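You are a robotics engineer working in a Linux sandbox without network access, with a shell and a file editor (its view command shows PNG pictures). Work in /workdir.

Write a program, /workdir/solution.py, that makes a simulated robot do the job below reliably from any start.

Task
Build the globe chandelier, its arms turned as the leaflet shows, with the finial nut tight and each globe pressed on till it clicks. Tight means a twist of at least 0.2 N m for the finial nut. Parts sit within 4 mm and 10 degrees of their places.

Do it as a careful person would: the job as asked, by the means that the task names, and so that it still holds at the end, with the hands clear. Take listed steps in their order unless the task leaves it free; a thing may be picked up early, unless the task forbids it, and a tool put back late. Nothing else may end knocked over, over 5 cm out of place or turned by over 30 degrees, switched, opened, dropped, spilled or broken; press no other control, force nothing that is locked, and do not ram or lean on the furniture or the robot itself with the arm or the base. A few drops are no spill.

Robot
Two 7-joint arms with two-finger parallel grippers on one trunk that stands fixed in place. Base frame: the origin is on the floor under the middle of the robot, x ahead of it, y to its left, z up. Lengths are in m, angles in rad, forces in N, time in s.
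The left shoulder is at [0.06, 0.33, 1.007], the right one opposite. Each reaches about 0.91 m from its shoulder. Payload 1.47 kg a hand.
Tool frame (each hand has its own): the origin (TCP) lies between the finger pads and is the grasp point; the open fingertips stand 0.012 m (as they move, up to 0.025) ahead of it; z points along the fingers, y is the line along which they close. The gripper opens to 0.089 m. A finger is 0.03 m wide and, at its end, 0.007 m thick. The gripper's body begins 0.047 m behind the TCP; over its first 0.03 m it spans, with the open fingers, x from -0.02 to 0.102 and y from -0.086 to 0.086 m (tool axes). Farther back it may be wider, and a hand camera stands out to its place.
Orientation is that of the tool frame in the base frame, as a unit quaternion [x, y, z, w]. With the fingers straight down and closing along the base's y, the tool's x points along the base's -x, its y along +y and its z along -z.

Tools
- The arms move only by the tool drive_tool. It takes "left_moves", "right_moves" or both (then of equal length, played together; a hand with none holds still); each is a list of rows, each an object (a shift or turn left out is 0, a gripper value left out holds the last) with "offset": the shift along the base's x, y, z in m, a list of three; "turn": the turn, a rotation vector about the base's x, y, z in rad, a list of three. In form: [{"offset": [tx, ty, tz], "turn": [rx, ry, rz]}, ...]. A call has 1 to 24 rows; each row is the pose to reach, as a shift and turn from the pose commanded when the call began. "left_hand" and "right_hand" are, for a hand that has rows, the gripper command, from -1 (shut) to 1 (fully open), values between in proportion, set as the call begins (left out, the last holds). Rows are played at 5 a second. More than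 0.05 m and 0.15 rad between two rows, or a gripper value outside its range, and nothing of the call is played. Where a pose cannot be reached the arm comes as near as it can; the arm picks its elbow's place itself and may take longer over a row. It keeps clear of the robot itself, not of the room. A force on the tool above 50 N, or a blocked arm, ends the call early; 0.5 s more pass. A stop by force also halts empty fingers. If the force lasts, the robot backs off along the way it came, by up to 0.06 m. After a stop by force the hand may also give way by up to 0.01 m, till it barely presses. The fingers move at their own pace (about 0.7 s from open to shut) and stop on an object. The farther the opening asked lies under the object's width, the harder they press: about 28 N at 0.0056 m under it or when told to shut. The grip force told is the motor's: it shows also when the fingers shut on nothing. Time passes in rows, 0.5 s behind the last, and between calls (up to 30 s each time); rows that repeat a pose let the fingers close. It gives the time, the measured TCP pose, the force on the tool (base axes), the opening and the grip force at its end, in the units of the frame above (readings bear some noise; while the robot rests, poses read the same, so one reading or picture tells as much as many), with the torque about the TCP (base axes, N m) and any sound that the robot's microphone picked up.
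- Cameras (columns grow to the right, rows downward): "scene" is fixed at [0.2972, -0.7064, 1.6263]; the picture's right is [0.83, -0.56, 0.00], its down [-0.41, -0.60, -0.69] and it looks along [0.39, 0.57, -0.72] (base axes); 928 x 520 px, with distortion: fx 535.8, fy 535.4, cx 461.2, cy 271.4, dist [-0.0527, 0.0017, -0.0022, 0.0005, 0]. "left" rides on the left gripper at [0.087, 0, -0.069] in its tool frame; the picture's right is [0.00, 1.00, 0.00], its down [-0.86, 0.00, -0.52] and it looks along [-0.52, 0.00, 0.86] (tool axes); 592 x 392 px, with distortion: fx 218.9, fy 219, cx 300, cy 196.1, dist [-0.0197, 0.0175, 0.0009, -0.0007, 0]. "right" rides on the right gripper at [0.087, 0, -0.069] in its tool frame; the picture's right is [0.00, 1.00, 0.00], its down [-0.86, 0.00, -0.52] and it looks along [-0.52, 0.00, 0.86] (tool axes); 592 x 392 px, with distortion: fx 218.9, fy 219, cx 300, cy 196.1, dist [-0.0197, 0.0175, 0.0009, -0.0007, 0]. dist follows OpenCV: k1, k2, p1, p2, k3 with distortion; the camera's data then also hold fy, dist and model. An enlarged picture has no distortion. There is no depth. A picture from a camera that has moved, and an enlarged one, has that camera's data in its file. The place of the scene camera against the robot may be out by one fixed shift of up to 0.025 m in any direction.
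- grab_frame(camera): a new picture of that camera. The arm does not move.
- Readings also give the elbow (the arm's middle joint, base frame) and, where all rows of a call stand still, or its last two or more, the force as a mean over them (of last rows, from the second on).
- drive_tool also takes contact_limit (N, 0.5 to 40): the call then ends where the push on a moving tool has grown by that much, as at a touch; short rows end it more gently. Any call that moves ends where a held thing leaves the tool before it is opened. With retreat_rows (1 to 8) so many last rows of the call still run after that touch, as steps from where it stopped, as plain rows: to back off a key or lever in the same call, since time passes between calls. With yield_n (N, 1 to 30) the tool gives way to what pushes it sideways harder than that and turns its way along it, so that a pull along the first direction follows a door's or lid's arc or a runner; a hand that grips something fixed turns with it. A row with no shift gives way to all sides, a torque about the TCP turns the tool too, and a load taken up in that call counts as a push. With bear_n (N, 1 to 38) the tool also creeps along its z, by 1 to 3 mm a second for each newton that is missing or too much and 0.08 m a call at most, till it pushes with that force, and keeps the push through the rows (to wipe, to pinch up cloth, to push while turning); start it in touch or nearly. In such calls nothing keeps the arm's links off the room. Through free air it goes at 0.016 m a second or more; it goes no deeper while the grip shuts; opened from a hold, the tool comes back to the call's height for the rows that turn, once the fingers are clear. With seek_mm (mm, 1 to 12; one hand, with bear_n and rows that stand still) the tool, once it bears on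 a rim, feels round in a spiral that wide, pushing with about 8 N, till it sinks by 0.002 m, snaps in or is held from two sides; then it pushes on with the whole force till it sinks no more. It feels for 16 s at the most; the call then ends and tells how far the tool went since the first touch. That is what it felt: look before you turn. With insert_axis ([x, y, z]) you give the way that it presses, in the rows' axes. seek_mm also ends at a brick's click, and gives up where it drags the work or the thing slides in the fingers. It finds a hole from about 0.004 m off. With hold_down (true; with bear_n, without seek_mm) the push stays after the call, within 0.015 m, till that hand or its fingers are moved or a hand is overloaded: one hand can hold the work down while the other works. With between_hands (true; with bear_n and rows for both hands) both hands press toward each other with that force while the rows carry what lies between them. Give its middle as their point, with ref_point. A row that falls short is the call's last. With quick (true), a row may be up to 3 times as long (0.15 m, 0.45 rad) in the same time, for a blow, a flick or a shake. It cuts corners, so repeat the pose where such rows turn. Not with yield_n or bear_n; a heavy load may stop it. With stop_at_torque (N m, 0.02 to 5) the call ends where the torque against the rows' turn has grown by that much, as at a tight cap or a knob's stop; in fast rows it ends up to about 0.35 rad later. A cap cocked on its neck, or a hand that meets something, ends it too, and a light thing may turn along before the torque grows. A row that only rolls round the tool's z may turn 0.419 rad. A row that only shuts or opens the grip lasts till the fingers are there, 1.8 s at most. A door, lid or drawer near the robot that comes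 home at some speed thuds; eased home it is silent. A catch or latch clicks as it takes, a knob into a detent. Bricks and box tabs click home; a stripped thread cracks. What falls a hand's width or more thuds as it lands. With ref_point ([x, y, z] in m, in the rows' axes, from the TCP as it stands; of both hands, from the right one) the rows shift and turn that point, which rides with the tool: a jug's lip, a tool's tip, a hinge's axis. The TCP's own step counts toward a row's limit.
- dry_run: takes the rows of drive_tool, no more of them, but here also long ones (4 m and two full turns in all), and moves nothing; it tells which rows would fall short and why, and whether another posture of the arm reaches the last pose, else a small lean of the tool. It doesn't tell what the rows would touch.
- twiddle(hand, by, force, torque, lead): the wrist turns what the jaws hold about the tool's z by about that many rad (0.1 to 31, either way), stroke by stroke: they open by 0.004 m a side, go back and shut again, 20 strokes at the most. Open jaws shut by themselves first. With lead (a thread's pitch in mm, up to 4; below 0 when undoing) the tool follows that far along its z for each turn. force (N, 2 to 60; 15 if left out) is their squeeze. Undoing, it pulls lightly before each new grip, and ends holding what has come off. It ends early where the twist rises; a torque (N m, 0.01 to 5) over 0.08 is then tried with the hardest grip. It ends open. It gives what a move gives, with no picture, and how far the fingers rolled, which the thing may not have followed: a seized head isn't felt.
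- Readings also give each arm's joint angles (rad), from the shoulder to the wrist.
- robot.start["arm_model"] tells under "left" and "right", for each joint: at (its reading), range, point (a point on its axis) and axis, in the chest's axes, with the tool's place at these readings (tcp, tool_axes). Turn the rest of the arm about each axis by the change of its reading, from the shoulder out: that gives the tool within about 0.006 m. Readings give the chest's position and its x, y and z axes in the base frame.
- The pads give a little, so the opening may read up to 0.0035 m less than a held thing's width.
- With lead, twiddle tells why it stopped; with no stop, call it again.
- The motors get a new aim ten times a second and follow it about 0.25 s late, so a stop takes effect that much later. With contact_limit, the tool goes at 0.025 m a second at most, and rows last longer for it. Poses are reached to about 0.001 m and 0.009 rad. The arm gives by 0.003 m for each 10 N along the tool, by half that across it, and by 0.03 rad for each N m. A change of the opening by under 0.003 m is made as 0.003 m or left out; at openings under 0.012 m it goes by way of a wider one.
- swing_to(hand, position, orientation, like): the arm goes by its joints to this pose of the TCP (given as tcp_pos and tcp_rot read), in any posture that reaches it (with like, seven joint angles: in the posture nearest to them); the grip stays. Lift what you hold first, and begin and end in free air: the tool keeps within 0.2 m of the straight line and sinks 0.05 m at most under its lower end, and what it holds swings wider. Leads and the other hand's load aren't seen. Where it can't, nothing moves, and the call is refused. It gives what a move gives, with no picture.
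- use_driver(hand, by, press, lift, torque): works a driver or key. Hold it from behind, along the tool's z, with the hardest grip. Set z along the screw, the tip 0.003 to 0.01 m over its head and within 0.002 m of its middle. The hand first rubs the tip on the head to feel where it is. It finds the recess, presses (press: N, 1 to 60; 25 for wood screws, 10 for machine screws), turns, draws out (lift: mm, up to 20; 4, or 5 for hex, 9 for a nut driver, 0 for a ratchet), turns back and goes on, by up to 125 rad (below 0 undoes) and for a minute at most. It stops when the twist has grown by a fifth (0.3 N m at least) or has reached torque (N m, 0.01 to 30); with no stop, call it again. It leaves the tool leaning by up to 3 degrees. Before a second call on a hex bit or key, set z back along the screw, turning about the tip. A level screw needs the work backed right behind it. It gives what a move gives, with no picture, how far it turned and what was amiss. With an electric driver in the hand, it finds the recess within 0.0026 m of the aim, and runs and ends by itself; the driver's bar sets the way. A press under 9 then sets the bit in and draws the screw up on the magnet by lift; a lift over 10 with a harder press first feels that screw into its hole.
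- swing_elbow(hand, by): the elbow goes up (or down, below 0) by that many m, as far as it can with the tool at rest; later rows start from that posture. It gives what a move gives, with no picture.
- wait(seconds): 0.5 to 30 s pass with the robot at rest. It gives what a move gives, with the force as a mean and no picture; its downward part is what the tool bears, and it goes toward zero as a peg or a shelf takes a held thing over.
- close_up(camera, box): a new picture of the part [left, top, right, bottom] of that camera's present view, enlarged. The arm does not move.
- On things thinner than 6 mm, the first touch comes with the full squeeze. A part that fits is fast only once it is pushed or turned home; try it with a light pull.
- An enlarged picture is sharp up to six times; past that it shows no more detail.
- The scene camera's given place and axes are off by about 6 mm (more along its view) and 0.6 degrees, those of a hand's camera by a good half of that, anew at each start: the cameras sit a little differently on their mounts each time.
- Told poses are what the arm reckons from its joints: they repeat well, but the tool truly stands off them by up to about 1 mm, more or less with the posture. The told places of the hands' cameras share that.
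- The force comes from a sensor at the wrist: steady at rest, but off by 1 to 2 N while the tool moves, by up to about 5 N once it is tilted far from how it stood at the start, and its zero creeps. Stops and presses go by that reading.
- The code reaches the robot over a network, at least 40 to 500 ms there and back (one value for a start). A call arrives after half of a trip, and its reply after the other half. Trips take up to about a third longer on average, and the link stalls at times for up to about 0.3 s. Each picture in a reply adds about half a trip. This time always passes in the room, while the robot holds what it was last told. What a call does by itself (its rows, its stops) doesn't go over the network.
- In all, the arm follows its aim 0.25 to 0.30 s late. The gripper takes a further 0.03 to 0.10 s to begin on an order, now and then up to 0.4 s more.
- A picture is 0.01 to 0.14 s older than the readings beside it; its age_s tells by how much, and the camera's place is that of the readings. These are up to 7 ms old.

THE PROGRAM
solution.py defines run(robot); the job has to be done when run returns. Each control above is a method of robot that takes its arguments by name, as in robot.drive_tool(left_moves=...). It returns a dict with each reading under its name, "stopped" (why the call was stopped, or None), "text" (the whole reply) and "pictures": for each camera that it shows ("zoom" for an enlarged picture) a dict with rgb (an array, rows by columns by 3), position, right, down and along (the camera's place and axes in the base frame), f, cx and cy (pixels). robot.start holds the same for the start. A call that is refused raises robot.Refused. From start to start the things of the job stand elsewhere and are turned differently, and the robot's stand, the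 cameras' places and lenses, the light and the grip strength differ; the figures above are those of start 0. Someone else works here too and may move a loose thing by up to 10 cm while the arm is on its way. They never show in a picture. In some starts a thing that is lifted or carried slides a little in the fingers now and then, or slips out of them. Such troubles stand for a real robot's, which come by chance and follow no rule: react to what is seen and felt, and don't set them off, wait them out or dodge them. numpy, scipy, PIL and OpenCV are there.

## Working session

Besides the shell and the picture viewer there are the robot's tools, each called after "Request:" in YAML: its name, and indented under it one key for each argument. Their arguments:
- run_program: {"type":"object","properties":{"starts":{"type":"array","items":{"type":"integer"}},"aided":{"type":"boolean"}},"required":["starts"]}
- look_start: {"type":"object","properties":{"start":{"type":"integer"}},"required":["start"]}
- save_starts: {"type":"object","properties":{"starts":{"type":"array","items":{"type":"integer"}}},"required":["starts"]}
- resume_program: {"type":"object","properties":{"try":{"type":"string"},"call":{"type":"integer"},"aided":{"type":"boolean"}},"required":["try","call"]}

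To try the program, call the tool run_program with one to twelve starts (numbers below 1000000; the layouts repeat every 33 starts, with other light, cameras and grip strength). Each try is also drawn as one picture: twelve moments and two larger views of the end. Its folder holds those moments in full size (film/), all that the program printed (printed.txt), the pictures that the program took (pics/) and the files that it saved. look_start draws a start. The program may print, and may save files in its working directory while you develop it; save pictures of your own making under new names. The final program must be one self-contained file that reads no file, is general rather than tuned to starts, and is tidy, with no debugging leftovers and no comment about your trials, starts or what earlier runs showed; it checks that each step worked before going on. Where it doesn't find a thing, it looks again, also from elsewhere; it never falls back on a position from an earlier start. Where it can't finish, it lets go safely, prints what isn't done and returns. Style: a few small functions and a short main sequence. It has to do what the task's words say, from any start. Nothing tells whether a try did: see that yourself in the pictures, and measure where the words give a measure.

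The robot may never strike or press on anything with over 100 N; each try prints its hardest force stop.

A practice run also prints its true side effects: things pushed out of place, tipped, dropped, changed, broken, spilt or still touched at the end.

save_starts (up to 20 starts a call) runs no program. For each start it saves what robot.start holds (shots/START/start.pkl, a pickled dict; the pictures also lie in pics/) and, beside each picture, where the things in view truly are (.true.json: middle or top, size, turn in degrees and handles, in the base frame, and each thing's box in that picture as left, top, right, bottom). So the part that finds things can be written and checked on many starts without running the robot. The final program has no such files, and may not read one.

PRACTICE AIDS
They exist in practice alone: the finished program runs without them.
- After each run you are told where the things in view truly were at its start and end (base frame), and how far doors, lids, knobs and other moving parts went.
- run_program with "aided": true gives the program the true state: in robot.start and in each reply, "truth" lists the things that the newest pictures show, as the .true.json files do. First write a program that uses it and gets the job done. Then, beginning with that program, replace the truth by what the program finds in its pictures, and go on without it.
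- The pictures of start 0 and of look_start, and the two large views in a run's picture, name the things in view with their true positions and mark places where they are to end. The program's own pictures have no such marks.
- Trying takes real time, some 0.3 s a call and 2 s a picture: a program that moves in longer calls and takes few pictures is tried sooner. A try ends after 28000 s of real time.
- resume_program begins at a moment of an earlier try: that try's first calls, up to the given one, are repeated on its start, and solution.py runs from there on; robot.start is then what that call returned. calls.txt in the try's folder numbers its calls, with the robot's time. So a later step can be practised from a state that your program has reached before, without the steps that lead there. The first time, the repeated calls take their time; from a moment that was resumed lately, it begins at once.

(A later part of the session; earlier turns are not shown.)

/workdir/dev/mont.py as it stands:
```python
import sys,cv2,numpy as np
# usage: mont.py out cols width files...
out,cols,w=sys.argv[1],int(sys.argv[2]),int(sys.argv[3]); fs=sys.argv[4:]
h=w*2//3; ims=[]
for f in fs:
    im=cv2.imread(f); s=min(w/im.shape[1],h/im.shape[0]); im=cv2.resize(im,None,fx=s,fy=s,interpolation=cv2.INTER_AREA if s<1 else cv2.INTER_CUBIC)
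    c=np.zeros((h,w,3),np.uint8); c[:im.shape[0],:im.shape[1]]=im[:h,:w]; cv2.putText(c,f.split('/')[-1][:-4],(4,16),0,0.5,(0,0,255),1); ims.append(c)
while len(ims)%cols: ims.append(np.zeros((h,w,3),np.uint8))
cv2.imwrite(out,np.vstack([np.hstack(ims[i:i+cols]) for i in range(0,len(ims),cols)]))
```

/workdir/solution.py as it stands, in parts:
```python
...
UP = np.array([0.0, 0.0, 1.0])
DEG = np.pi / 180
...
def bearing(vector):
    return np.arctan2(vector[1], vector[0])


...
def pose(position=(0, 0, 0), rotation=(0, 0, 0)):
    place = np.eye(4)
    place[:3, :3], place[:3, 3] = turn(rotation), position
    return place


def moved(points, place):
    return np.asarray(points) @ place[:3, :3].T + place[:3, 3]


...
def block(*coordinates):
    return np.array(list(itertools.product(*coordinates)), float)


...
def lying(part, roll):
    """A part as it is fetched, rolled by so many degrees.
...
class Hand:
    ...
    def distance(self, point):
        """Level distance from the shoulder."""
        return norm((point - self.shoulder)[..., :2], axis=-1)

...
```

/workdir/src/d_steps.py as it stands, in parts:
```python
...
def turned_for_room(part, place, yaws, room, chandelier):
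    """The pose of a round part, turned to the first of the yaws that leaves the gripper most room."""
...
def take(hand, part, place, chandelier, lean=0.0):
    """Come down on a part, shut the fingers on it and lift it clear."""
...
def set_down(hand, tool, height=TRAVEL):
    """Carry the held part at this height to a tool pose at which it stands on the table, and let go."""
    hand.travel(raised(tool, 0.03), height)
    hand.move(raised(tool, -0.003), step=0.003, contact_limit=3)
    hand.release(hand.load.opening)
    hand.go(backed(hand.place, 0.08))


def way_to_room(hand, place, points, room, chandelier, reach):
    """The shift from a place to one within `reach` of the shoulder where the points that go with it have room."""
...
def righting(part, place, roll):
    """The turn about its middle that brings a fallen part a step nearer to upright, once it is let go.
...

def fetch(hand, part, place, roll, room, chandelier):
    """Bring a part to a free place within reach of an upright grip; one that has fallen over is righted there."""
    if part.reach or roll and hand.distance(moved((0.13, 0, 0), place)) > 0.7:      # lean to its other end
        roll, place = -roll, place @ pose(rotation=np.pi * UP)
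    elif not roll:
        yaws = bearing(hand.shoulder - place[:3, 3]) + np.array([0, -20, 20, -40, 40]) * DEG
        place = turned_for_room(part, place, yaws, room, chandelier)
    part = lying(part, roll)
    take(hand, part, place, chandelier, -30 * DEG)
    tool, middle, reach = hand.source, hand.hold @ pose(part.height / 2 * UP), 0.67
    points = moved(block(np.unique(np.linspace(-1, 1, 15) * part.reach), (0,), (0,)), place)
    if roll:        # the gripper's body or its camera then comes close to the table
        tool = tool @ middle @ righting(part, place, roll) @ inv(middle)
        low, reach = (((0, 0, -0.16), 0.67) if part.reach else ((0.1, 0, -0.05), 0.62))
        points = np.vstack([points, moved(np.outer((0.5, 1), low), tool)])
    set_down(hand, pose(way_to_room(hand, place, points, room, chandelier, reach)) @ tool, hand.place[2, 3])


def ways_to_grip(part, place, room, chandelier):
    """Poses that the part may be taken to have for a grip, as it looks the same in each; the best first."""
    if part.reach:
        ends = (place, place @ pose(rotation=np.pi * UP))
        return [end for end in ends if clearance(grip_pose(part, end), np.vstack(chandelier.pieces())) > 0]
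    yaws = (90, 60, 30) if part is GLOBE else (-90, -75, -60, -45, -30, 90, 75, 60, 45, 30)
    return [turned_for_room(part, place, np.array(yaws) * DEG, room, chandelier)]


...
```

```bash
cd /workdir; cat dev/e14.py; cat dev/lg.sh; cat dev/wrap.py; ls runs | tail -12; ls runs/031_start9 | head -20
```

```text
# ---- experiment: lay a sleeve and the nut on their sides and take them again
def run(robot):
    left, right, chandelier = Hand(robot, "left"), Hand(robot, "right"), Chandelier()
    for hand in (right, left):
        hand.park()
    persist(bring_stem, left, chandelier)
    left.park()
    persist(calibrate, right, chandelier)
    rng = np.random.default_rng(int(robot.start['pictures']['left']['rgb'].sum()))

    def state(part):
        return [(t['name'][:8], t['centre'], t['yaw'], t['tilt']) for t in _st['truth'] if part.name[-3:] in t['name']]

    def get(part):
        for attempt in range(6):
            right.failures = attempt
            try:
                pick_up(right, part, chandelier); check_hold(right); _L('EXP taken', part.name, attempt, state(part)); return True
            except Trouble as t:
                _L('EXP failed', part.name, attempt, t)
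                with suppress(Trouble): stand_clear(right)

    def show(part, what):
        right.release(); right.travel(lookouts(right, MEDIUM)[0]); right.overview([])
        _L('EXP', what, state(part))

    def lay(part):
        near = rng.random() < .4
        xy = (rng.uniform(.58, .62), rng.uniform(-.52, -.48)) if near else (rng.uniform(.68, .76), rng.uniform(-.5, -.45))
        at = pose((*xy, TABLE + rng.uniform(.024, .04)), (rng.choice([75, 285]) if near else rng.uniform(120, 240)) * DEG * UP)
        with suppress(Trouble):
            right.travel(at @ pose(rotation=(0, 62 * DEG, 0)) @ pose(-part.height / 2 * UP) @ inv(right.hold), 0.9)
            right.release(0.04); right.go(backed(right.place, 0.06))
        show(part, 'dropped')

    for k in range(2):      # the sleeves go onto the stem
        if not get(SLEEVE): return
        put_on(right, chandelier, SLEEVE, pose((0.06 + 0.03 * k) * UP, np.pi * UP)); right.park()
    for k in range(4):
        if not get(NUT): return show(NUT, 'lost')
        lay(NUT)
    if get(NUT): stand_clear(right)
    print('done')
#!/bin/bash
# lg.sh run from to [width]
d=$(ls -d /workdir/runs/$1* | tail -1)
awk -v a=$2 -v b=$3 '$1>=a && $1<=b' $d/log.txt | sed -e 's/stopped in row \([0-9]*\) ([a-z]* hand): /r\1 /; s/the force on the tool changed by as much as was asked.*/touch/; s/out of reach, approached as far as the arm can/OOR/; s/, /,/g; s/  */ /g' | cut -c1-${4:-230}


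# ---- development wrapper
import builtins, pickle, time as _time, sys as _sys, traceback as _tb
np.set_printoptions(precision=4, suppress=True, linewidth=250)
_log = open('log.txt', 'w'); _fits = open('fits.pkl', 'wb'); _st = {'n': 0, 't': 0, 'truth': []}
def _L(*a): builtins.print('%d %.0fs' % (_st['n'], _st['t']), *a, file=_log, flush=True)
def print(*a):
    _L('PRINT', *a); builtins.print('%d %.0fs' % (_st['n'], _st['t']), *[('%.4f' % x if isinstance(x, float) else str(x)[:90]) for x in a])
def _txt(p):
    r = Rotation.from_matrix(p[:3, :3]); y = bearing(p[:3, 0]); l = np.degrees(Rotation.from_matrix(turn(-y * UP) @ p[:3, :3]).as_rotvec())
    return '(%.4f %.4f %.4f y%.1f r%.1f p%.1f)' % (*p[:3, 3], y / DEG, l[0], l[1])
class _Proxy:
    def __init__(s, r): s._r = r; s.start = r.start; s.Refused = r.Refused
    def __getattr__(s, name):
        f = getattr(s._r, name)
        def call(**k):
            _st['n'] += 1
            try: r = f(**k)
            except s.Refused as e: _L('REFUSED', name, e); raise
            _st['t'] = r.get('time_s', _st['t'])
            if r.get('pictures'):
                _st['truth'] = r.get('truth', [])
                for p in r['pictures'].values(): p['id'] = _st['n']
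            else:
                h = k.get('hand') or ('left' if 'left_moves' in k else 'right'); c = _sys._getframe(1); cs = []
                while c and c.f_code.co_name not in ('persist', 'run'):
                    if c.f_code.co_name not in ('call', 'order', 'drive', 'move', 'go', 'nudge'): cs.append(c.f_code.co_name)
                    c = c.f_back
                T = pose(r[h + '_tcp_pos'], Rotation.from_quat(r[h + '_tcp_rot']).as_rotvec()); l, y = attitude(T)
                ex = {a: b for a, b in r.items() if not a.startswith(('left_', 'right_', 'chest', 'text', 'truth', 'pictures', 'time_s', 'stopped', 'arm_model')) and 'joints allow' not in a}
                _L(' ', h[0], '<'.join(cs[:2]), T[:3, 3], 'y%.0f l%.1f' % (y / DEG, norm(l) / DEG), 'F', r[h + '_contact_force'], 'T', r[h + '_ft_torque'], 'g', r[h + '_finger_gap'], 'q %.1f %.1f %.1f' % tuple(np.array(r[h + '_joint angles'])[[0, 1, 6]]),
                   ('STOP ' + r['stopped'][:130]) if r['stopped'] else '', str(ex)[:260] if ex else '')
            return r
        return call
_fit, _refine, _spot, _run = fit, refine, spot, run
def _dump(kind, views, *a):
    pickle.dump((kind, [({k: v for k, v in w.picture.items() if k != 'rgb'}, w.fix, cv2.imencode('.png', w.hidden)[1]) for w in views], *a), _fits); _fits.flush()
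def fit(views, shape, place, span, spread):
    out = _fit(views, shape, place, span, spread); p, q = out; c = _sys._getframe(1); part = c.f_locals.get('part', STEM)
    while c.f_code.co_name in ('measure', 'locate', 'match', '<listcomp>'): c = c.f_back
    who = c.f_code.co_name.replace('examine', 'find'); key = {'long arm': 'long', 'medium arm': 'medium', 'short arm': 'short', 'finial nut': 'nut'}.get(part.name, part.name)
    _dump('fit', views, (part.name, who), [p.astype('f') for p in shape], place, span, spread, out)
    ts = [t for t in _st['truth'] if key in t['name']]; tr = ''
    if ts:
        t = min(ts, key=lambda t: norm(np.array(t['centre']) - p[:3, 3])); tr = 'truth %s z%.3f y%.0f t%s' % (t['centre'][:2], t['foot_top_z'][0], t['yaw'], t['tilt'])
    _L('FIT', who, part.name, [v.picture['id'] for v in views], _txt(p), 'q%.2f' % q, 'FAIL' if q < MATCH else '', 'd', ((inv(place) @ p)[:3, 3] * 1000).round(1), tr); return out
def refine(views, shape, place, x, spread, widths=(5, 3, 2, 1.5, 1.5)):
    out = _refine(views, shape, place, x, spread, widths)
    if _sys._getframe(1).f_code.co_name == 'calibrate':
        _dump('cal', views, ('stem', 'cal'), [p.astype('f') for p in shape], place, x, spread, out)
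        _L('CAL', [v.picture['id'] for v in views][:1], (out[0] * np.tile(np.repeat([1000, 1 / DEG], 3), 2)).round(2), np.round(out[1], 2))
    return out
def spot(view, part):
    out = _spot(view, part); _dump('spot', [view], (part.name, 'spot'), out); _L('SPOT', part.name, ['%.3f %.3f %.0f' % (*p[:2, 3], bearing(p[:3, 0]) / DEG) for p in out]); return out
def run(robot):
    try: _run(_Proxy(robot))
    except Exception: _L(_tb.format_exc()); raise
030_start223607
030_start262147
030_start271828
030_start314159
030_start446688
030_start576457
030_start690069
030_start912003
031_start0
031_start14
031_start5
031_start9
calls.txt
film
film.png
fits.pkl
log.txt
pics
printed.txt
solution.py
```

```bash
cd /workdir; for s in 0 9 14; do echo == $s; grep -n "EXP\|STOP\|PRINT\|REFUSED" runs/031_start$s/log.txt | cut -d: -f2- | sed -e 's/stopped in row \([0-9]*\) ([a-z]* hand): /r\1 /; s/the force on the tool changed by as much as was asked.*/touch/' | cut -c1-200 | tail -32; done; ls runs/031_start9/pics | head -5; ls runs/031_start9/pics | wc -l
```

```text
== 0
87 150s EXP taken sleeve 0 [('spacer s', [0.573, -0.05, 0.815], -116.0, 0), ('spacer s', [0.71, -0.397, 0.835], -92.0, 0)]
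118 211s   r set_down<fetch [ 0.7111 -0.4574  0.7739] y169 l30.0 F [-0.2, 0.4, 0.4] T [-0.07, -0.03, -0.03] g 0.0269 q -0.1 0.7 -0.3 STOP r12 touch
137 242s EXP taken finial nut 0 [('finial n', [0.717, -0.455, 0.827], -101.0, 0)]
148 271s EXP dropped [('finial n', [0.596, -0.463, 0.753], -63.0, 152)]
164 304s   r travel<set_down [ 0.5968 -0.472   0.802 ] y89 l35.0 F [0.3, 0.0, -0.4] T [0.03, 0.06, 0.06] g 0.0 q -0.7 0.7 0.9 STOP r2 the held thing left the tool; the commanded pose is now the measur
164 304s EXP failed finial nut 0 a move r2 the held thing left the tool; the commanded pose is now the measured one
180 339s   r take<fetch [ 0.5903 -0.3948  0.7737] y-140 l30.1 F [-0.4, -0.3, 0.7] T [-0.06, 0.04, 0.01] g 0.0378 q -0.1 0.4 -1.9 STOP r2 touch
182 342s EXP failed finial nut 1 the finial nut is not in the fingers
213 410s   r set_down<fetch [ 0.5988 -0.5317  0.7736] y-91 l35.0 F [-0.1, 1.3, -0.4] T [-0.22, -0.01, 0.05] g 0.0269 q 0.3 0.7 -1.3 STOP r12 touch
243 466s EXP taken finial nut 2 [('finial n', [0.598, -0.535, 0.833], -88.0, 0)]
253 486s EXP dropped [('finial n', [0.663, -0.48, 0.753], 23.0, 127)]
270 520s   r set_down<fetch [ 0.6615 -0.4694  0.772 ] y89 l30.1 F [-0.2, 0.8, 0.2] T [-0.1, -0.02, 0.04] g 0.0269 q 0.3 0.8 1.7 STOP r12 touch
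288 559s   r take<fetch [ 0.6628 -0.4904  0.8525] y-92 l29.9 F [0.2, 0.6, 0.0] T [-0.08, 0.05, 0.03] g 0.0 q -0.4 0.8 -2.2 STOP r5 the held thing left the tool; the commanded pose is now the measured 
290 562s EXP failed finial nut 0 the finial nut is not in the fingers
309 601s   r travel<set_down [ 0.6661 -0.4717  0.8023] y91 l35.0 F [0.2, 0.6, -0.2] T [-0.08, 0.05, 0.05] g 0.0 q -0.6 0.9 1.0 STOP r2 the held thing left the tool; the commanded pose is now the measu
309 601s EXP failed finial nut 1 a move r2 the held thing left the tool; the commanded pose is now the measured one
338 663s EXP failed finial nut 2 the finial nut is not in the fingers
367 729s   r take<fetch [ 0.6859 -0.3966  0.852 ] y-128 l29.9 F [-0.3, 0.5, -0.6] T [-0.05, -0.07, -0.01] g 0.0 q -0.1 0.5 -1.7 STOP r5 the held thing left the tool; the commanded pose is now the meas
369 732s EXP failed finial nut 3 the finial nut is not in the fingers
394 790s   r set_down<fetch [ 0.6607 -0.4786  0.7748] y89 l35.1 F [0.0, 0.5, -0.3] T [-0.04, 0.01, 0.04] g 0.0269 q -0.5 1.0 0.9 STOP r11 touch
417 832s EXP taken finial nut 4 [('finial n', [0.66, -0.47, 0.833], -55.0, 0)]
427 854s EXP dropped [('finial n', [0.652, -0.474, 0.754], -118.0, 90)]
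444 889s   r set_down<fetch [ 0.6526 -0.465   0.7718] y90 l30.0 F [0.0, 1.2, -0.2] T [-0.17, -0.02, 0.04] g 0.0269 q -2.4 -1.1 1.3 STOP r12 touch
466 937s   r set_down<fetch [ 0.6393 -0.5332  0.7737] y-90 l35.2 F [-0.2, 0.7, -0.3] T [-0.15, -0.05, 0.08] g 0.0269 q 0.0 0.7 -1.2 STOP r11 touch
484 966s EXP taken finial nut 0 [('finial n', [0.639, -0.54, 0.834], 155.0, 0)]
487 977s   r travel<lay [ 0.619  -0.4791  0.9   ] y75 l62.7 F [-0.3, 2.0, -0.3] T [-0.18, 0.06, 0.15] g 0.0 q 0.8 1.1 1.8 STOP r11 the held thing left the tool; the commanded pose is now the measured 
492 990s EXP dropped [('finial n', [0.734, -0.469, 0.754], -144.0, 90)]
509 1025s   r set_down<fetch [ 0.6652 -0.4517  0.7718] y90 l29.8 F [-0.4, 1.7, -0.1] T [-0.22, -0.01, 0.04] g 0.0269 q 0.6 1.0 1.4 STOP r12 touch
530 1070s   r set_down<fetch [ 0.6407 -0.5349  0.7749] y-90 l35.0 F [-0.9, 0.9, -0.2] T [-0.18, -0.07, 0.08] g 0.0269 q 0.5 1.0 -1.7 STOP r12 touch
548 1100s EXP taken finial nut 0 [('finial n', [0.64, -0.54, 0.834], 179.0, 0)]
551 1108s   r set_down<stand_clear [ 0.6414 -0.5406  0.77  ] y-90 l0.3 F [0.2, 0.7, -0.6] T [-0.12, 0.04, 0.0] g 0.0269 q 0.2 0.9 -2.3 STOP r11 touch
556 1118s PRINT done
== 9
63 95s EXP taken sleeve 0 [('spacer s', [0.567, -0.442, 0.835], -61.0, 0), ('spacer s', [0.715, -0.439, 0.755], -66.0, 0)]
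90 143s EXP taken sleeve 0 [('spacer s', [0.567, -0.053, 0.815], -52.0, 0), ('spacer s', [0.715, -0.439, 0.835], -67.0, 0)]
121 199s   r set_down<fetch [ 0.7148 -0.4304  0.7748] y171 l30.4 F [0.4, -0.9, -0.2] T [0.1, -0.04, 0.06] g 0.0268 q -0.0 0.7 -0.3 STOP r11 touch
139 229s EXP failed finial nut 0 the finial nut is not in the fingers
159 265s   r set_down<fetch [ 0.7102 -0.4549  0.774 ] y170 l29.9 F [0.1, -1.3, 0.0] T [0.16, -0.01, 0.1] g 0.0268 q 0.0 0.7 -0.5 STOP r11 touch
178 296s EXP taken finial nut 1 [('finial n', [0.718, -0.457, 0.833], -84.0, 0)]
189 324s EXP dropped [('finial n', [0.601, -0.448, 0.754], -174.0, 90)]
205 354s   r set_down<fetch [ 0.6012 -0.5341  0.7783] y-90 l35.0 F [0.0, -1.3, 0.6] T [0.2, -0.04, 0.02] g 0.0264 q 0.7 1.0 -1.9 STOP r9 touch
222 380s   r take<pick_up [ 0.6002 -0.54    0.8503] y-90 l0.4 F [0.0, -1.5, 0.4] T [0.22, 0.0, 0.01] g 0.0 q 0.4 0.8 -2.4 STOP r5 the held thing left the tool; the commanded pose is now the measured o
224 382s EXP failed finial nut 0 the finial nut is not in the fingers
242 409s EXP taken finial nut 1 [('finial n', [0.659, -0.54, 0.833], 107.0, 0)]
253 436s EXP dropped [('finial n', [0.628, -0.448, 0.753], 53.0, 152)]
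259 446s REFUSED swing_to it found no way there; nothing moved
259 446s EXP failed finial nut 0 the right hand's order was refused: it found no way there; nothing moved
278 481s   r set_down<fetch [ 0.6264 -0.5288  0.7724] y-109 l34.9 F [0.6, -2.0, -0.8] T [0.23, 0.1, -0.1] g 0.0264 q -0.1 0.8 -1.0 STOP r12 touch
298 518s   r set_down<fetch [ 0.6228 -0.5342  0.7748] y-90 l35.3 F [0.5, -1.4, 0.1] T [0.19, 0.06, -0.03] g 0.0264 q 0.2 0.7 -1.2 STOP r12 touch
316 544s EXP taken finial nut 1 [('finial n', [0.622, -0.543, 0.833], -44.0, 0)]
326 564s EXP dropped [('finial n', [0.673, -0.476, 0.753], -28.0, 152)]
343 598s   r set_down<fetch [ 0.6601 -0.4735  0.7718] y91 l35.0 F [0.3, -1.8, -0.2] T [0.19, 0.0, 0.0] g 0.0268 q -0.5 1.0 0.9 STOP r12 touch
365 644s   r set_down<fetch [ 0.6612 -0.472   0.7752] y90 l35.1 F [0.2, -1.5, 0.0] T [0.18, -0.01, -0.01] g 0.0268 q -0.7 1.0 1.0 STOP r11 touch
384 675s EXP taken finial nut 0 [('finial n', [0.662, -0.465, 0.833], 63.0, 0)]
387 680s REFUSED swing_to it found no way there; nothing moved
391 686s EXP dropped [('finial n', [0.616, -0.608, 0.753], 95.0, 0)]
405 704s EXP taken finial nut 0 [('finial n', [0.615, -0.609, 0.833], 95.0, 0)]
408 712s   r set_down<stand_clear [ 0.616  -0.6075  0.769 ] y-90 l0.5 F [0.3, -1.6, 0.4] T [0.22, 0.03, 0.0] g 0.0268 q -1.0 0.9 -1.7 STOP r12 touch
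413 721s PRINT done
== 14
60 81s EXP taken sleeve 0 [('spacer s', [0.53, -0.417, 0.755], -117.0, 0), ('spacer s', [0.643, -0.423, 0.835], -109.0, 0)]
87 125s EXP taken sleeve 0 [('spacer s', [0.53, -0.416, 0.835], -117.0, 0), ('spacer s', [0.57, -0.048, 0.815], -117.0, 0)]
115 167s EXP taken finial nut 0 [('finial n', [0.716, -0.446, 0.833], -90.0, 0)]
126 192s EXP dropped [('finial n', [0.619, -0.456, 0.754], -3.0, 90)]
142 218s   r set_down<fetch [ 0.6196 -0.5353  0.7754] y-90 l35.0 F [0.6, 0.0, 0.6] T [0.03, 0.04, -0.02] g 0.0269 q 0.6 0.9 -1.7 STOP r12 touch
160 243s EXP taken finial nut 0 [('finial n', [0.619, -0.546, 0.833], 89.0, 0)]
163 251s   r travel<lay [ 0.6028 -0.4817  0.9005] y108 l51.2 F [0.6, 0.2, 0.4] T [0.02, 0.04, -0.06] g 0.0 q 1.0 1.6 0.7 STOP r6 the held thing left the tool; the commanded pose is now the measured on
168 263s EXP dropped [('finial n', [0.691, -0.403, 0.753], 24.0, 0)]
182 278s EXP taken finial nut 0 [('finial n', [0.69, -0.403, 0.834], 24.0, 0)]
191 294s EXP dropped [('finial n', [0.72, -0.48, 0.754], -31.0, 90)]
206 320s   r travel<set_down [ 0.6408 -0.5353  0.8011] y-91 l35.1 F [0.4, 0.1, 0.7] T [0.04, 0.05, -0.02] g 0.0 q 0.7 1.1 -2.0 STOP r2 the held thing left the tool; the commanded pose is now the measu
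206 320s EXP failed finial nut 0 a move r2 the held thing left the tool; the commanded pose is now the measured one
227 357s   r set_down<fetch [ 0.6402 -0.5343  0.7749] y-90 l34.7 F [0.8, 0.2, 0.9] T [0.07, 0.06, -0.03] g 0.0269 q 0.4 0.8 -1.5 STOP r12 touch
245 382s EXP taken finial nut 1 [('finial n', [0.641, -0.541, 0.834], -2.0, 0)]
255 402s EXP dropped [('finial n', [0.718, -0.475, 0.753], -62.0, 127)]
271 428s   r set_down<fetch [ 0.6444 -0.531   0.7757] y-91 l9.7 F [0.6, -0.2, 0.5] T [0.03, 0.06, 0.0] g 0.0269 q 0.2 0.8 -2.0 STOP r12 touch
291 460s   r set_down<fetch [ 0.6416 -0.5354  0.7746] y-90 l35.0 F [0.4, 0.2, 1.1] T [0.05, 0.03, -0.01] g 0.0269 q 0.6 1.0 -1.8 STOP r12 touch
309 484s EXP taken finial nut 0 [('finial n', [0.641, -0.544, 0.833], 64.0, 0)]
310 486s   r travel<set_down [ 0.641  -0.5419  1.0159] y-90 l0.1 F [0.1, 0.0, 0.6] T [0.0, 0.01, 0.0] g 0.0 q 0.2 0.7 -2.2 STOP r5 the held thing left the tool; the commanded pose is now the measured 
000_left.json
000_left.png
000_right.json
000_right.png
000_scene.json
170
```

```bash
cd /workdir; for s in 0 9 14; do ls runs/031_start$s/pics | grep 'right.png' | tr '\n' ' '; echo; done; grep -n "SPOT" runs/031_start14/log.txt | cut -c1-120 | head -12
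```

```text
000_right.png 060_right.png 093_right.png 128_right.png 154_right.png 180_right.png 182_right.png 207_right.png 223_right.png 232_right.png 237_right.png 258_right.png 267_right.png 272_right.png 295_right.png 297_right.png 321_right.png 340_right.png 363_right.png 372_right.png 392_right.png 401_right.png 405_right.png 424_right.png 429_right.png 452_right.png 457_right.png 479_right.png 481_right.png 504_right.png 526_right.png 547_right.png 549_right.png 572_right.png 593_right.png 
000_right.png 063_right.png 095_right.png 130_right.png 155_right.png 174_right.png 198_right.png 224_right.png 226_right.png 248_right.png 269_right.png 294_right.png 296_right.png 305_right.png 327_right.png 348_right.png 371_right.png 373_right.png 397_right.png 420_right.png 440_right.png 442_right.png 
000_right.png 059_right.png 090_right.png 125_right.png 152_right.png 154_right.png 177_right.png 199_right.png 201_right.png 224_right.png 226_right.png 249_right.png 270_right.png 294_right.png 296_right.png 318_right.png 339_right.png 
7:7 11s SPOT stem ['0.692 -0.008 0']
46:48 67s SPOT sleeve ['0.640 -0.420 0', '0.528 -0.414 0']
72:74 104s SPOT sleeve ['0.528 -0.414 0']
101:103 152s SPOT finial nut ['0.714 -0.444 0']
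127:128 193s SPOT finial nut ['0.618 -0.454 0']
184:148 228s SPOT finial nut ['0.616 -0.542 0']
207:170 264s SPOT finial nut ['0.688 -0.402 0']
231:193 295s SPOT finial nut ['0.720 -0.478 0']
289:213 332s SPOT finial nut ['0.646 -0.462 0']
346:233 366s SPOT finial nut ['0.638 -0.538 0']
371:257 403s SPOT finial nut ['0.720 -0.470 0']
428:277 436s SPOT finial nut ['0.640 -0.532 0']
```

```bash
cd /workdir; r=runs/031_start14/pics; python dev/mont.py /tmp/m.png 3 590 $r/125_right.png $r/152_right.png $r/177_right.png $r/199_right.png $r/224_right.png $r/339_right.png; r=runs/031_start9/pics; python dev/mont.py /tmp/m2.png 3 590 $r/198_right.png $r/224_right.png $r/248_right.png $r/269_right.png $r/294_right.png $r/327_right.png
```

```text
(no output)
```

View /tmp/m.png

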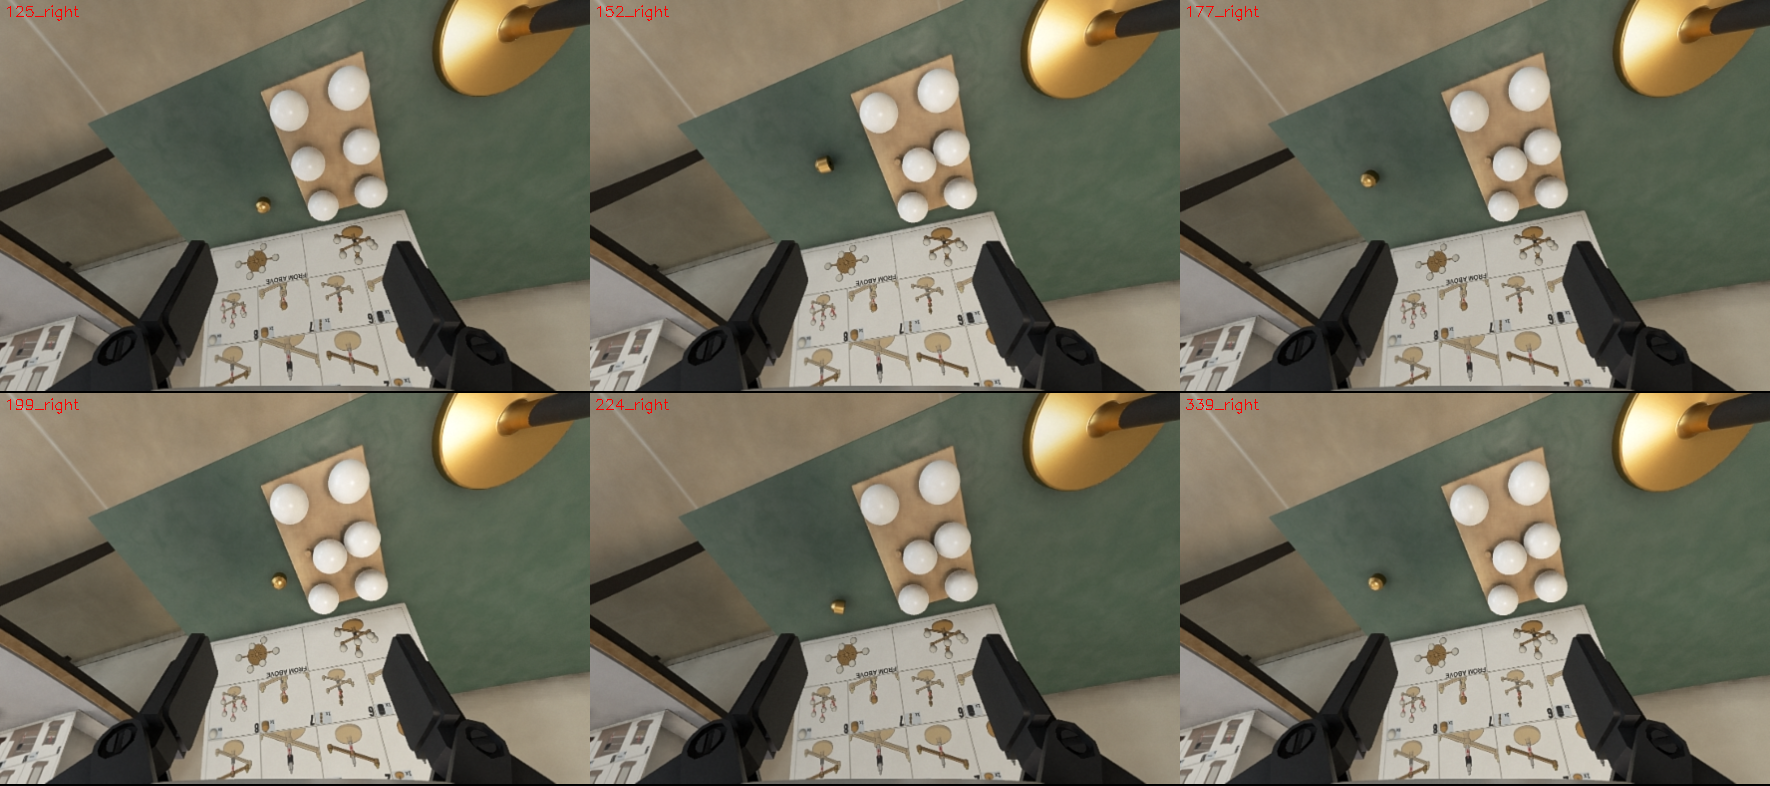

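View /tmp/m2.png

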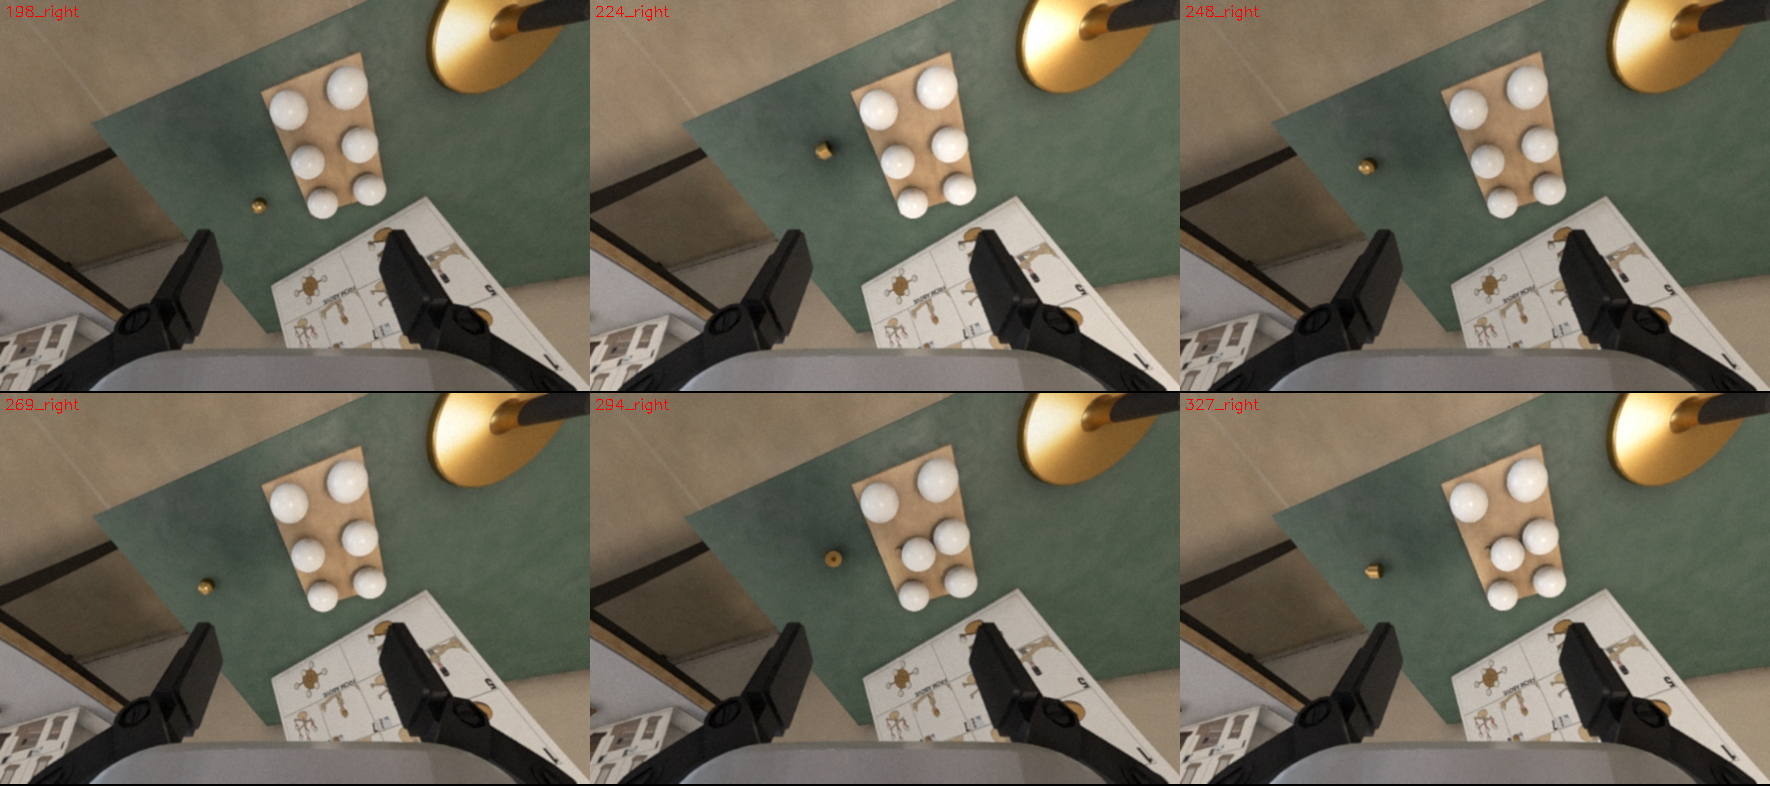

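```bash
cd /workdir; r=runs/031_start0/pics; python dev/mont.py /tmp/m.png 3 590 $r/128_right.png $r/154_right.png $r/180_right.png $r/182_right.png $r/207_right.png $r/232_right.png; dev/lg.sh 031_start0 150 166 | grep -v FIT; echo; dev/lg.sh 031_start0 300 310 | grep -v FIT; echo;  dev/lg.sh 031_start14 195 207 | grep -v FIT
```

```text
150 273s SPOT finial nut ['0.600 -0.466 0']
152 278s r grip<release [ 0.6001 -0.33 1.0302] y-20 l0.3 F [0.0,0.4,0.3] T [-0.06,0.02,0.0] g 0.0499 q 0.4 0.2 -2.9 
153 283s r travel<take [ 0.5449 -0.4169 1.0171] y-168 l24.2 F [-0.2,0.9,0.5] T [-0.11,0.01,-0.07] g 0.0499 q 0.3 -0.2 -0.1 
154 285s r travel<take [ 0.5317 -0.4366 1.0146] y159 l30.1 F [-0.1,0.6,0.5] T [-0.08,0.02,-0.04] g 0.0499 q 0.1 -0.3 0.4 
155 287s r travel<take [ 0.5325 -0.4363 0.8405] y159 l30.1 F [-0.3,1.0,0.1] T [-0.12,-0.03,-0.05] g 0.0499 q 0.1 0.1 0.9 
157 289s r grip<take [ 0.5323 -0.4365 0.8406] y159 l30.1 F [-0.3,0.6,0.2] T [-0.08,-0.03,-0.04] g 0.0378 q 0.1 0.1 0.9 
158 291s r take<fetch [ 0.5644 -0.451 0.8176] y157 l29.9 F [-0.3,0.4,0.4] T [-0.06,-0.01,-0.03] g 0.0378 q 0.0 0.3 0.9 
159 294s r take<fetch [ 0.587 -0.4609 0.7737] y157 l30.0 F [-0.4,0.4,0.3] T [-0.04,-0.02,-0.01] g 0.0378 q 0.1 0.5 0.9 
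160 295s r grip<take [ 0.5869 -0.4608 0.7735] y157 l30.0 F [-0.5,0.6,0.3] T [-0.04,-0.03,-0.01] g 0.0269 q 0.1 0.5 0.9 
161 296s r take<fetch [ 0.5868 -0.4609 0.7797] y157 l30.0 F [0.1,0.7,-0.3] T [-0.08,0.06,-0.06] g 0.0269 q 0.1 0.5 0.9 
162 298s r take<fetch [ 0.5867 -0.4614 0.8541] y157 l29.9 F [-0.3,-0.3,-0.3] T [0.02,0.03,0.01] g 0.0269 q -0.3 0.2 0.7 
163 302s r travel<set_down [ 0.5975 -0.4725 0.8543] y89 l35.0 F [0.8,-0.2,-1.0] T [0.02,0.11,0.09] g 0.0269 q -0.7 0.6 1.0 
164 304s r travel<set_down [ 0.5968 -0.472 0.802 ] y89 l35.0 F [0.3,0.0,-0.4] T [0.03,0.06,0.06] g 0.0 q -0.7 0.7 0.9 STOP r2 the held thing left the tool; the commanded pose is now the measured one 
164 304s EXP failed finial nut 0 a move r2 the held thing left the tool; the commanded pose is now the measured one
165 305s r grip<release [ 0.5968 -0.472 0.8022] y89 l35.0 F [0.2,0.0,-0.5] T [0.03,0.05,0.05] g 0.0499 q -0.7 0.7 0.9 
166 308s r travel<park [ 0.5966 -0.4723 1.0149] y89 l35.1 F [0.1,0.3,-0.4] T [-0.02,0.04,0.04] g 0.0499 q -0.7 0.5 1.1 

300 585s r travel<take [ 0.6141 -0.4619 0.8414] y154 l30.0 F [-0.5,0.9,0.5] T [-0.1,-0.04,-0.04] g 0.0495 q -0.1 0.3 0.7 
302 587s r grip<take [ 0.6141 -0.4621 0.8412] y154 l29.9 F [-0.5,0.8,-0.1] T [-0.11,-0.06,-0.04] g 0.0374 q -0.1 0.3 0.7 
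303 588s r take<fetch [ 0.645 -0.4822 0.8164] y154 l30.0 F [-0.7,0.5,0.3] T [-0.08,-0.07,-0.02] g 0.0374 q -0.2 0.5 0.6 
304 591s r take<fetch [ 0.6682 -0.4922 0.7733] y154 l30.0 F [-0.4,0.8,0.1] T [-0.1,-0.04,-0.04] g 0.0374 q -0.2 0.6 0.6 
305 592s r grip<take [ 0.6671 -0.4916 0.7733] y155 l29.9 F [-0.9,0.8,0.0] T [-0.11,-0.08,-0.03] g 0.0269 q -0.1 0.6 0.7 
306 594s r take<fetch [ 0.6675 -0.491 0.7795] y155 l29.9 F [-0.8,1.2,-0.7] T [-0.14,-0.07,-0.04] g 0.0269 q -0.1 0.6 0.6 
307 596s r take<fetch [ 0.6672 -0.492 0.8537] y155 l29.9 F [-0.6,0.8,-1.1] T [-0.12,-0.07,-0.03] g 0.0269 q -0.2 0.4 0.5 
308 600s r travel<set_down [ 0.6657 -0.473 0.8546] y90 l35.0 F [0.2,0.4,-0.8] T [-0.09,0.06,0.04] g 0.0269 q -0.6 0.9 1.0 
309 601s r travel<set_down [ 0.6661 -0.4717 0.8023] y91 l35.0 F [0.2,0.6,-0.2] T [-0.08,0.05,0.05] g 0.0 q -0.6 0.9 1.0 STOP r2 the held thing left the tool; the commanded pose is now the measured one 
309 601s EXP failed finial nut 1 a move r2 the held thing left the tool; the commanded pose is now the measured one
310 602s r grip<release [ 0.666 -0.4717 0.8023] y91 l34.9 F [0.1,0.6,-0.2] T [-0.07,0.04,0.04] g 0.0499 q -0.6 0.9 1.0 

195 299s r grip<release [ 0.6 -0.3303 1.03 ] y-20 l0.2 F [0.4,-0.1,0.4] T [0.01,0.07,0.0] g 0.05 q 0.7 0.3 -2.9 
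196 303s r travel<take [ 0.682 -0.5398 1.0151] y-122 l30.0 F [0.4,0.2,0.4] T [-0.03,0.08,0.02] g 0.05 q -0.1 0.7 -1.8 
197 306s r travel<take [ 0.682 -0.5388 0.8418] y-122 l30.3 F [0.3,0.0,0.2] T [0.0,0.05,0.02] g 0.05 q -0.0 0.9 -2.0 
199 307s r grip<take [ 0.6819 -0.539 0.8417] y-122 l30.3 F [0.3,-0.3,0.3] T [0.02,0.06,0.03] g 0.0381 q -0.0 0.9 -2.0 
200 308s r take<fetch [ 0.7007 -0.5094 0.8156] y-121 l29.7 F [0.3,-0.3,0.4] T [0.01,0.06,0.03] g 0.0381 q 0.0 0.9 -2.0 
201 311s r take<fetch [ 0.7131 -0.4878 0.7727] y-121 l29.7 F [0.3,0.0,0.3] T [-0.01,0.05,0.02] g 0.0381 q 0.1 1.0 -2.0 
202 312s r grip<take [ 0.713 -0.4878 0.7726] y-122 l29.7 F [0.2,-0.1,0.2] T [-0.01,0.04,0.01] g 0.0269 q 0.1 1.0 -2.0 
203 313s r take<fetch [ 0.7137 -0.4878 0.7785] y-122 l29.6 F [0.1,-0.1,-0.6] T [-0.01,0.02,0.01] g 0.0269 q 0.1 1.0 -2.0 
204 315s r take<fetch [ 0.7129 -0.4879 0.8514] y-121 l30.0 F [0.7,0.2,-0.8] T [-0.05,0.12,0.05] g 0.0269 q 0.1 0.9 -1.9 
205 319s r travel<set_down [ 0.6402 -0.5347 0.8507] y-91 l35.1 F [0.6,0.1,-0.1] T [0.06,0.08,-0.04] g 0.0269 q 0.8 1.1 -2.0 
206 320s r travel<set_down [ 0.6408 -0.5353 0.8011] y-91 l35.1 F [0.4,0.1,0.7] T [0.04,0.05,-0.02] g 0.0 q 0.7 1.1 -2.0 STOP r2 the held thing left the tool; the commanded pose is now the measured one 
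206 320s EXP failed finial nut 0 a move r2 the held thing left the tool; the commanded pose is now the measured one
207 321s r grip<release [ 0.6407 -0.5351 0.801 ] y-91 l35.1 F [0.4,0.2,0.7] T [0.03,0.05,-0.03] g 0.0503 q 0.7 1.1 -2.0 
```

View /tmp/m.png

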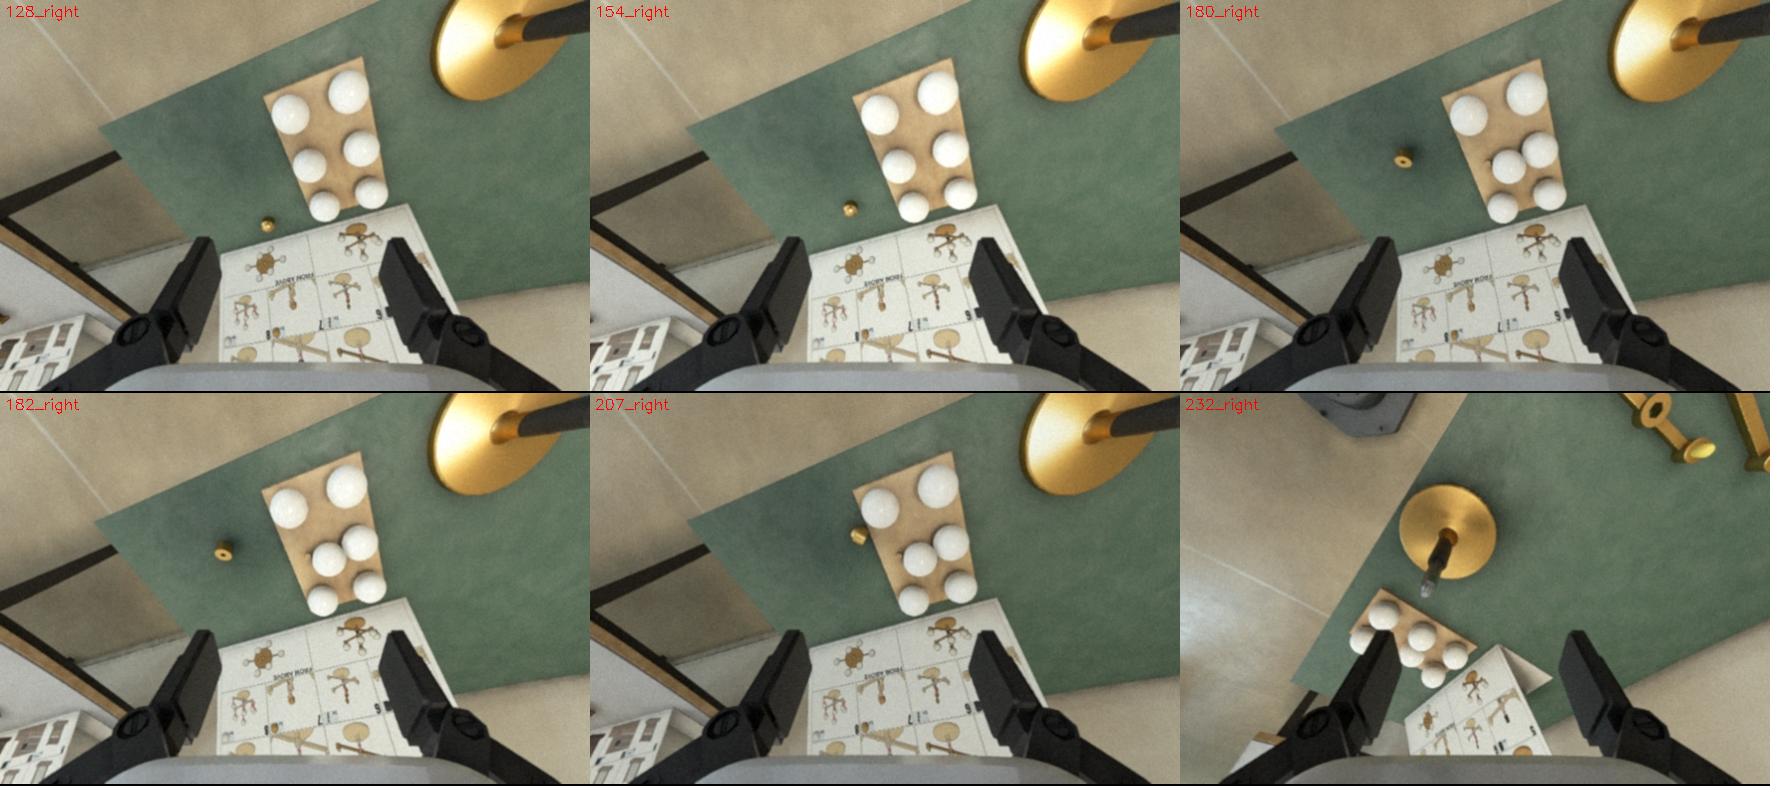

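```bash
cd /workdir; python - <<'E'
p='src/d_steps.py'; s=open(p).read()
old=s[s.index("def fetch("):s.index("def ways_to_grip(")]
new='''def fetch(hand, part, place, roll, room, chandelier):
    """Bring a part to a free place within reach of an upright grip; one that has fallen over is righted there."""
    if part.reach or (roll and hand.distance(moved((0.13, 0, 0), place)) > 0.7):    # lean to its other end
        roll, place = -roll, place @ pose(rotation=np.pi * UP)
    elif not roll:
        yaws = bearing(hand.shoulder - place[:3, 3]) + np.array([0, -20, 20, -40, 40]) * DEG
        place = turned_for_room(part, place, yaws, room, chandelier)
    part = lying(part, roll)
    take(hand, part, place, chandelier, -30 * DEG)
    tool, middle = hand.source, hand.hold @ pose(part.height / 2 * UP)
    points = moved(block(np.unique(np.linspace(-1, 1, 15) * part.reach), (0,), (0,)), place)
    if roll:        # the gripper's body or its camera then comes close to the table and needs room too
        tool = tool @ middle @ righting(part, place, roll) @ inv(middle)
        lowest = (0, 0, -0.16) if part.reach else (0.1, 0, -0.05)
        points = np.vstack([points, moved(np.outer((0.5, 1), lowest), tool)])
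    reach = 0.62 if roll and not part.reach else 0.67
    set_down(hand, pose(way_to_room(hand, place, points, room, chandelier, reach)) @ tool, hand.place[2, 3])


'''
open(p,'w').write(s.replace(old,new))
E
cat dev/build.sh; dev/build.sh dev; awk 'length>118' src/*.py | wc -l; python -m pyflakes solution.py 2>&1 | head; rm -rf dev/src_032; cp -r src dev/src_032
```

```text
#!/bin/bash
# build.sh [dev]
cd /workdir; cat src/*.py > solution.py; [ "$1" = dev ] && cat dev/wrap.py >> solution.py; python -m py_compile solution.py && wc -l solution.py
1143 solution.py
0
python3.13: No module named pyflakes
```

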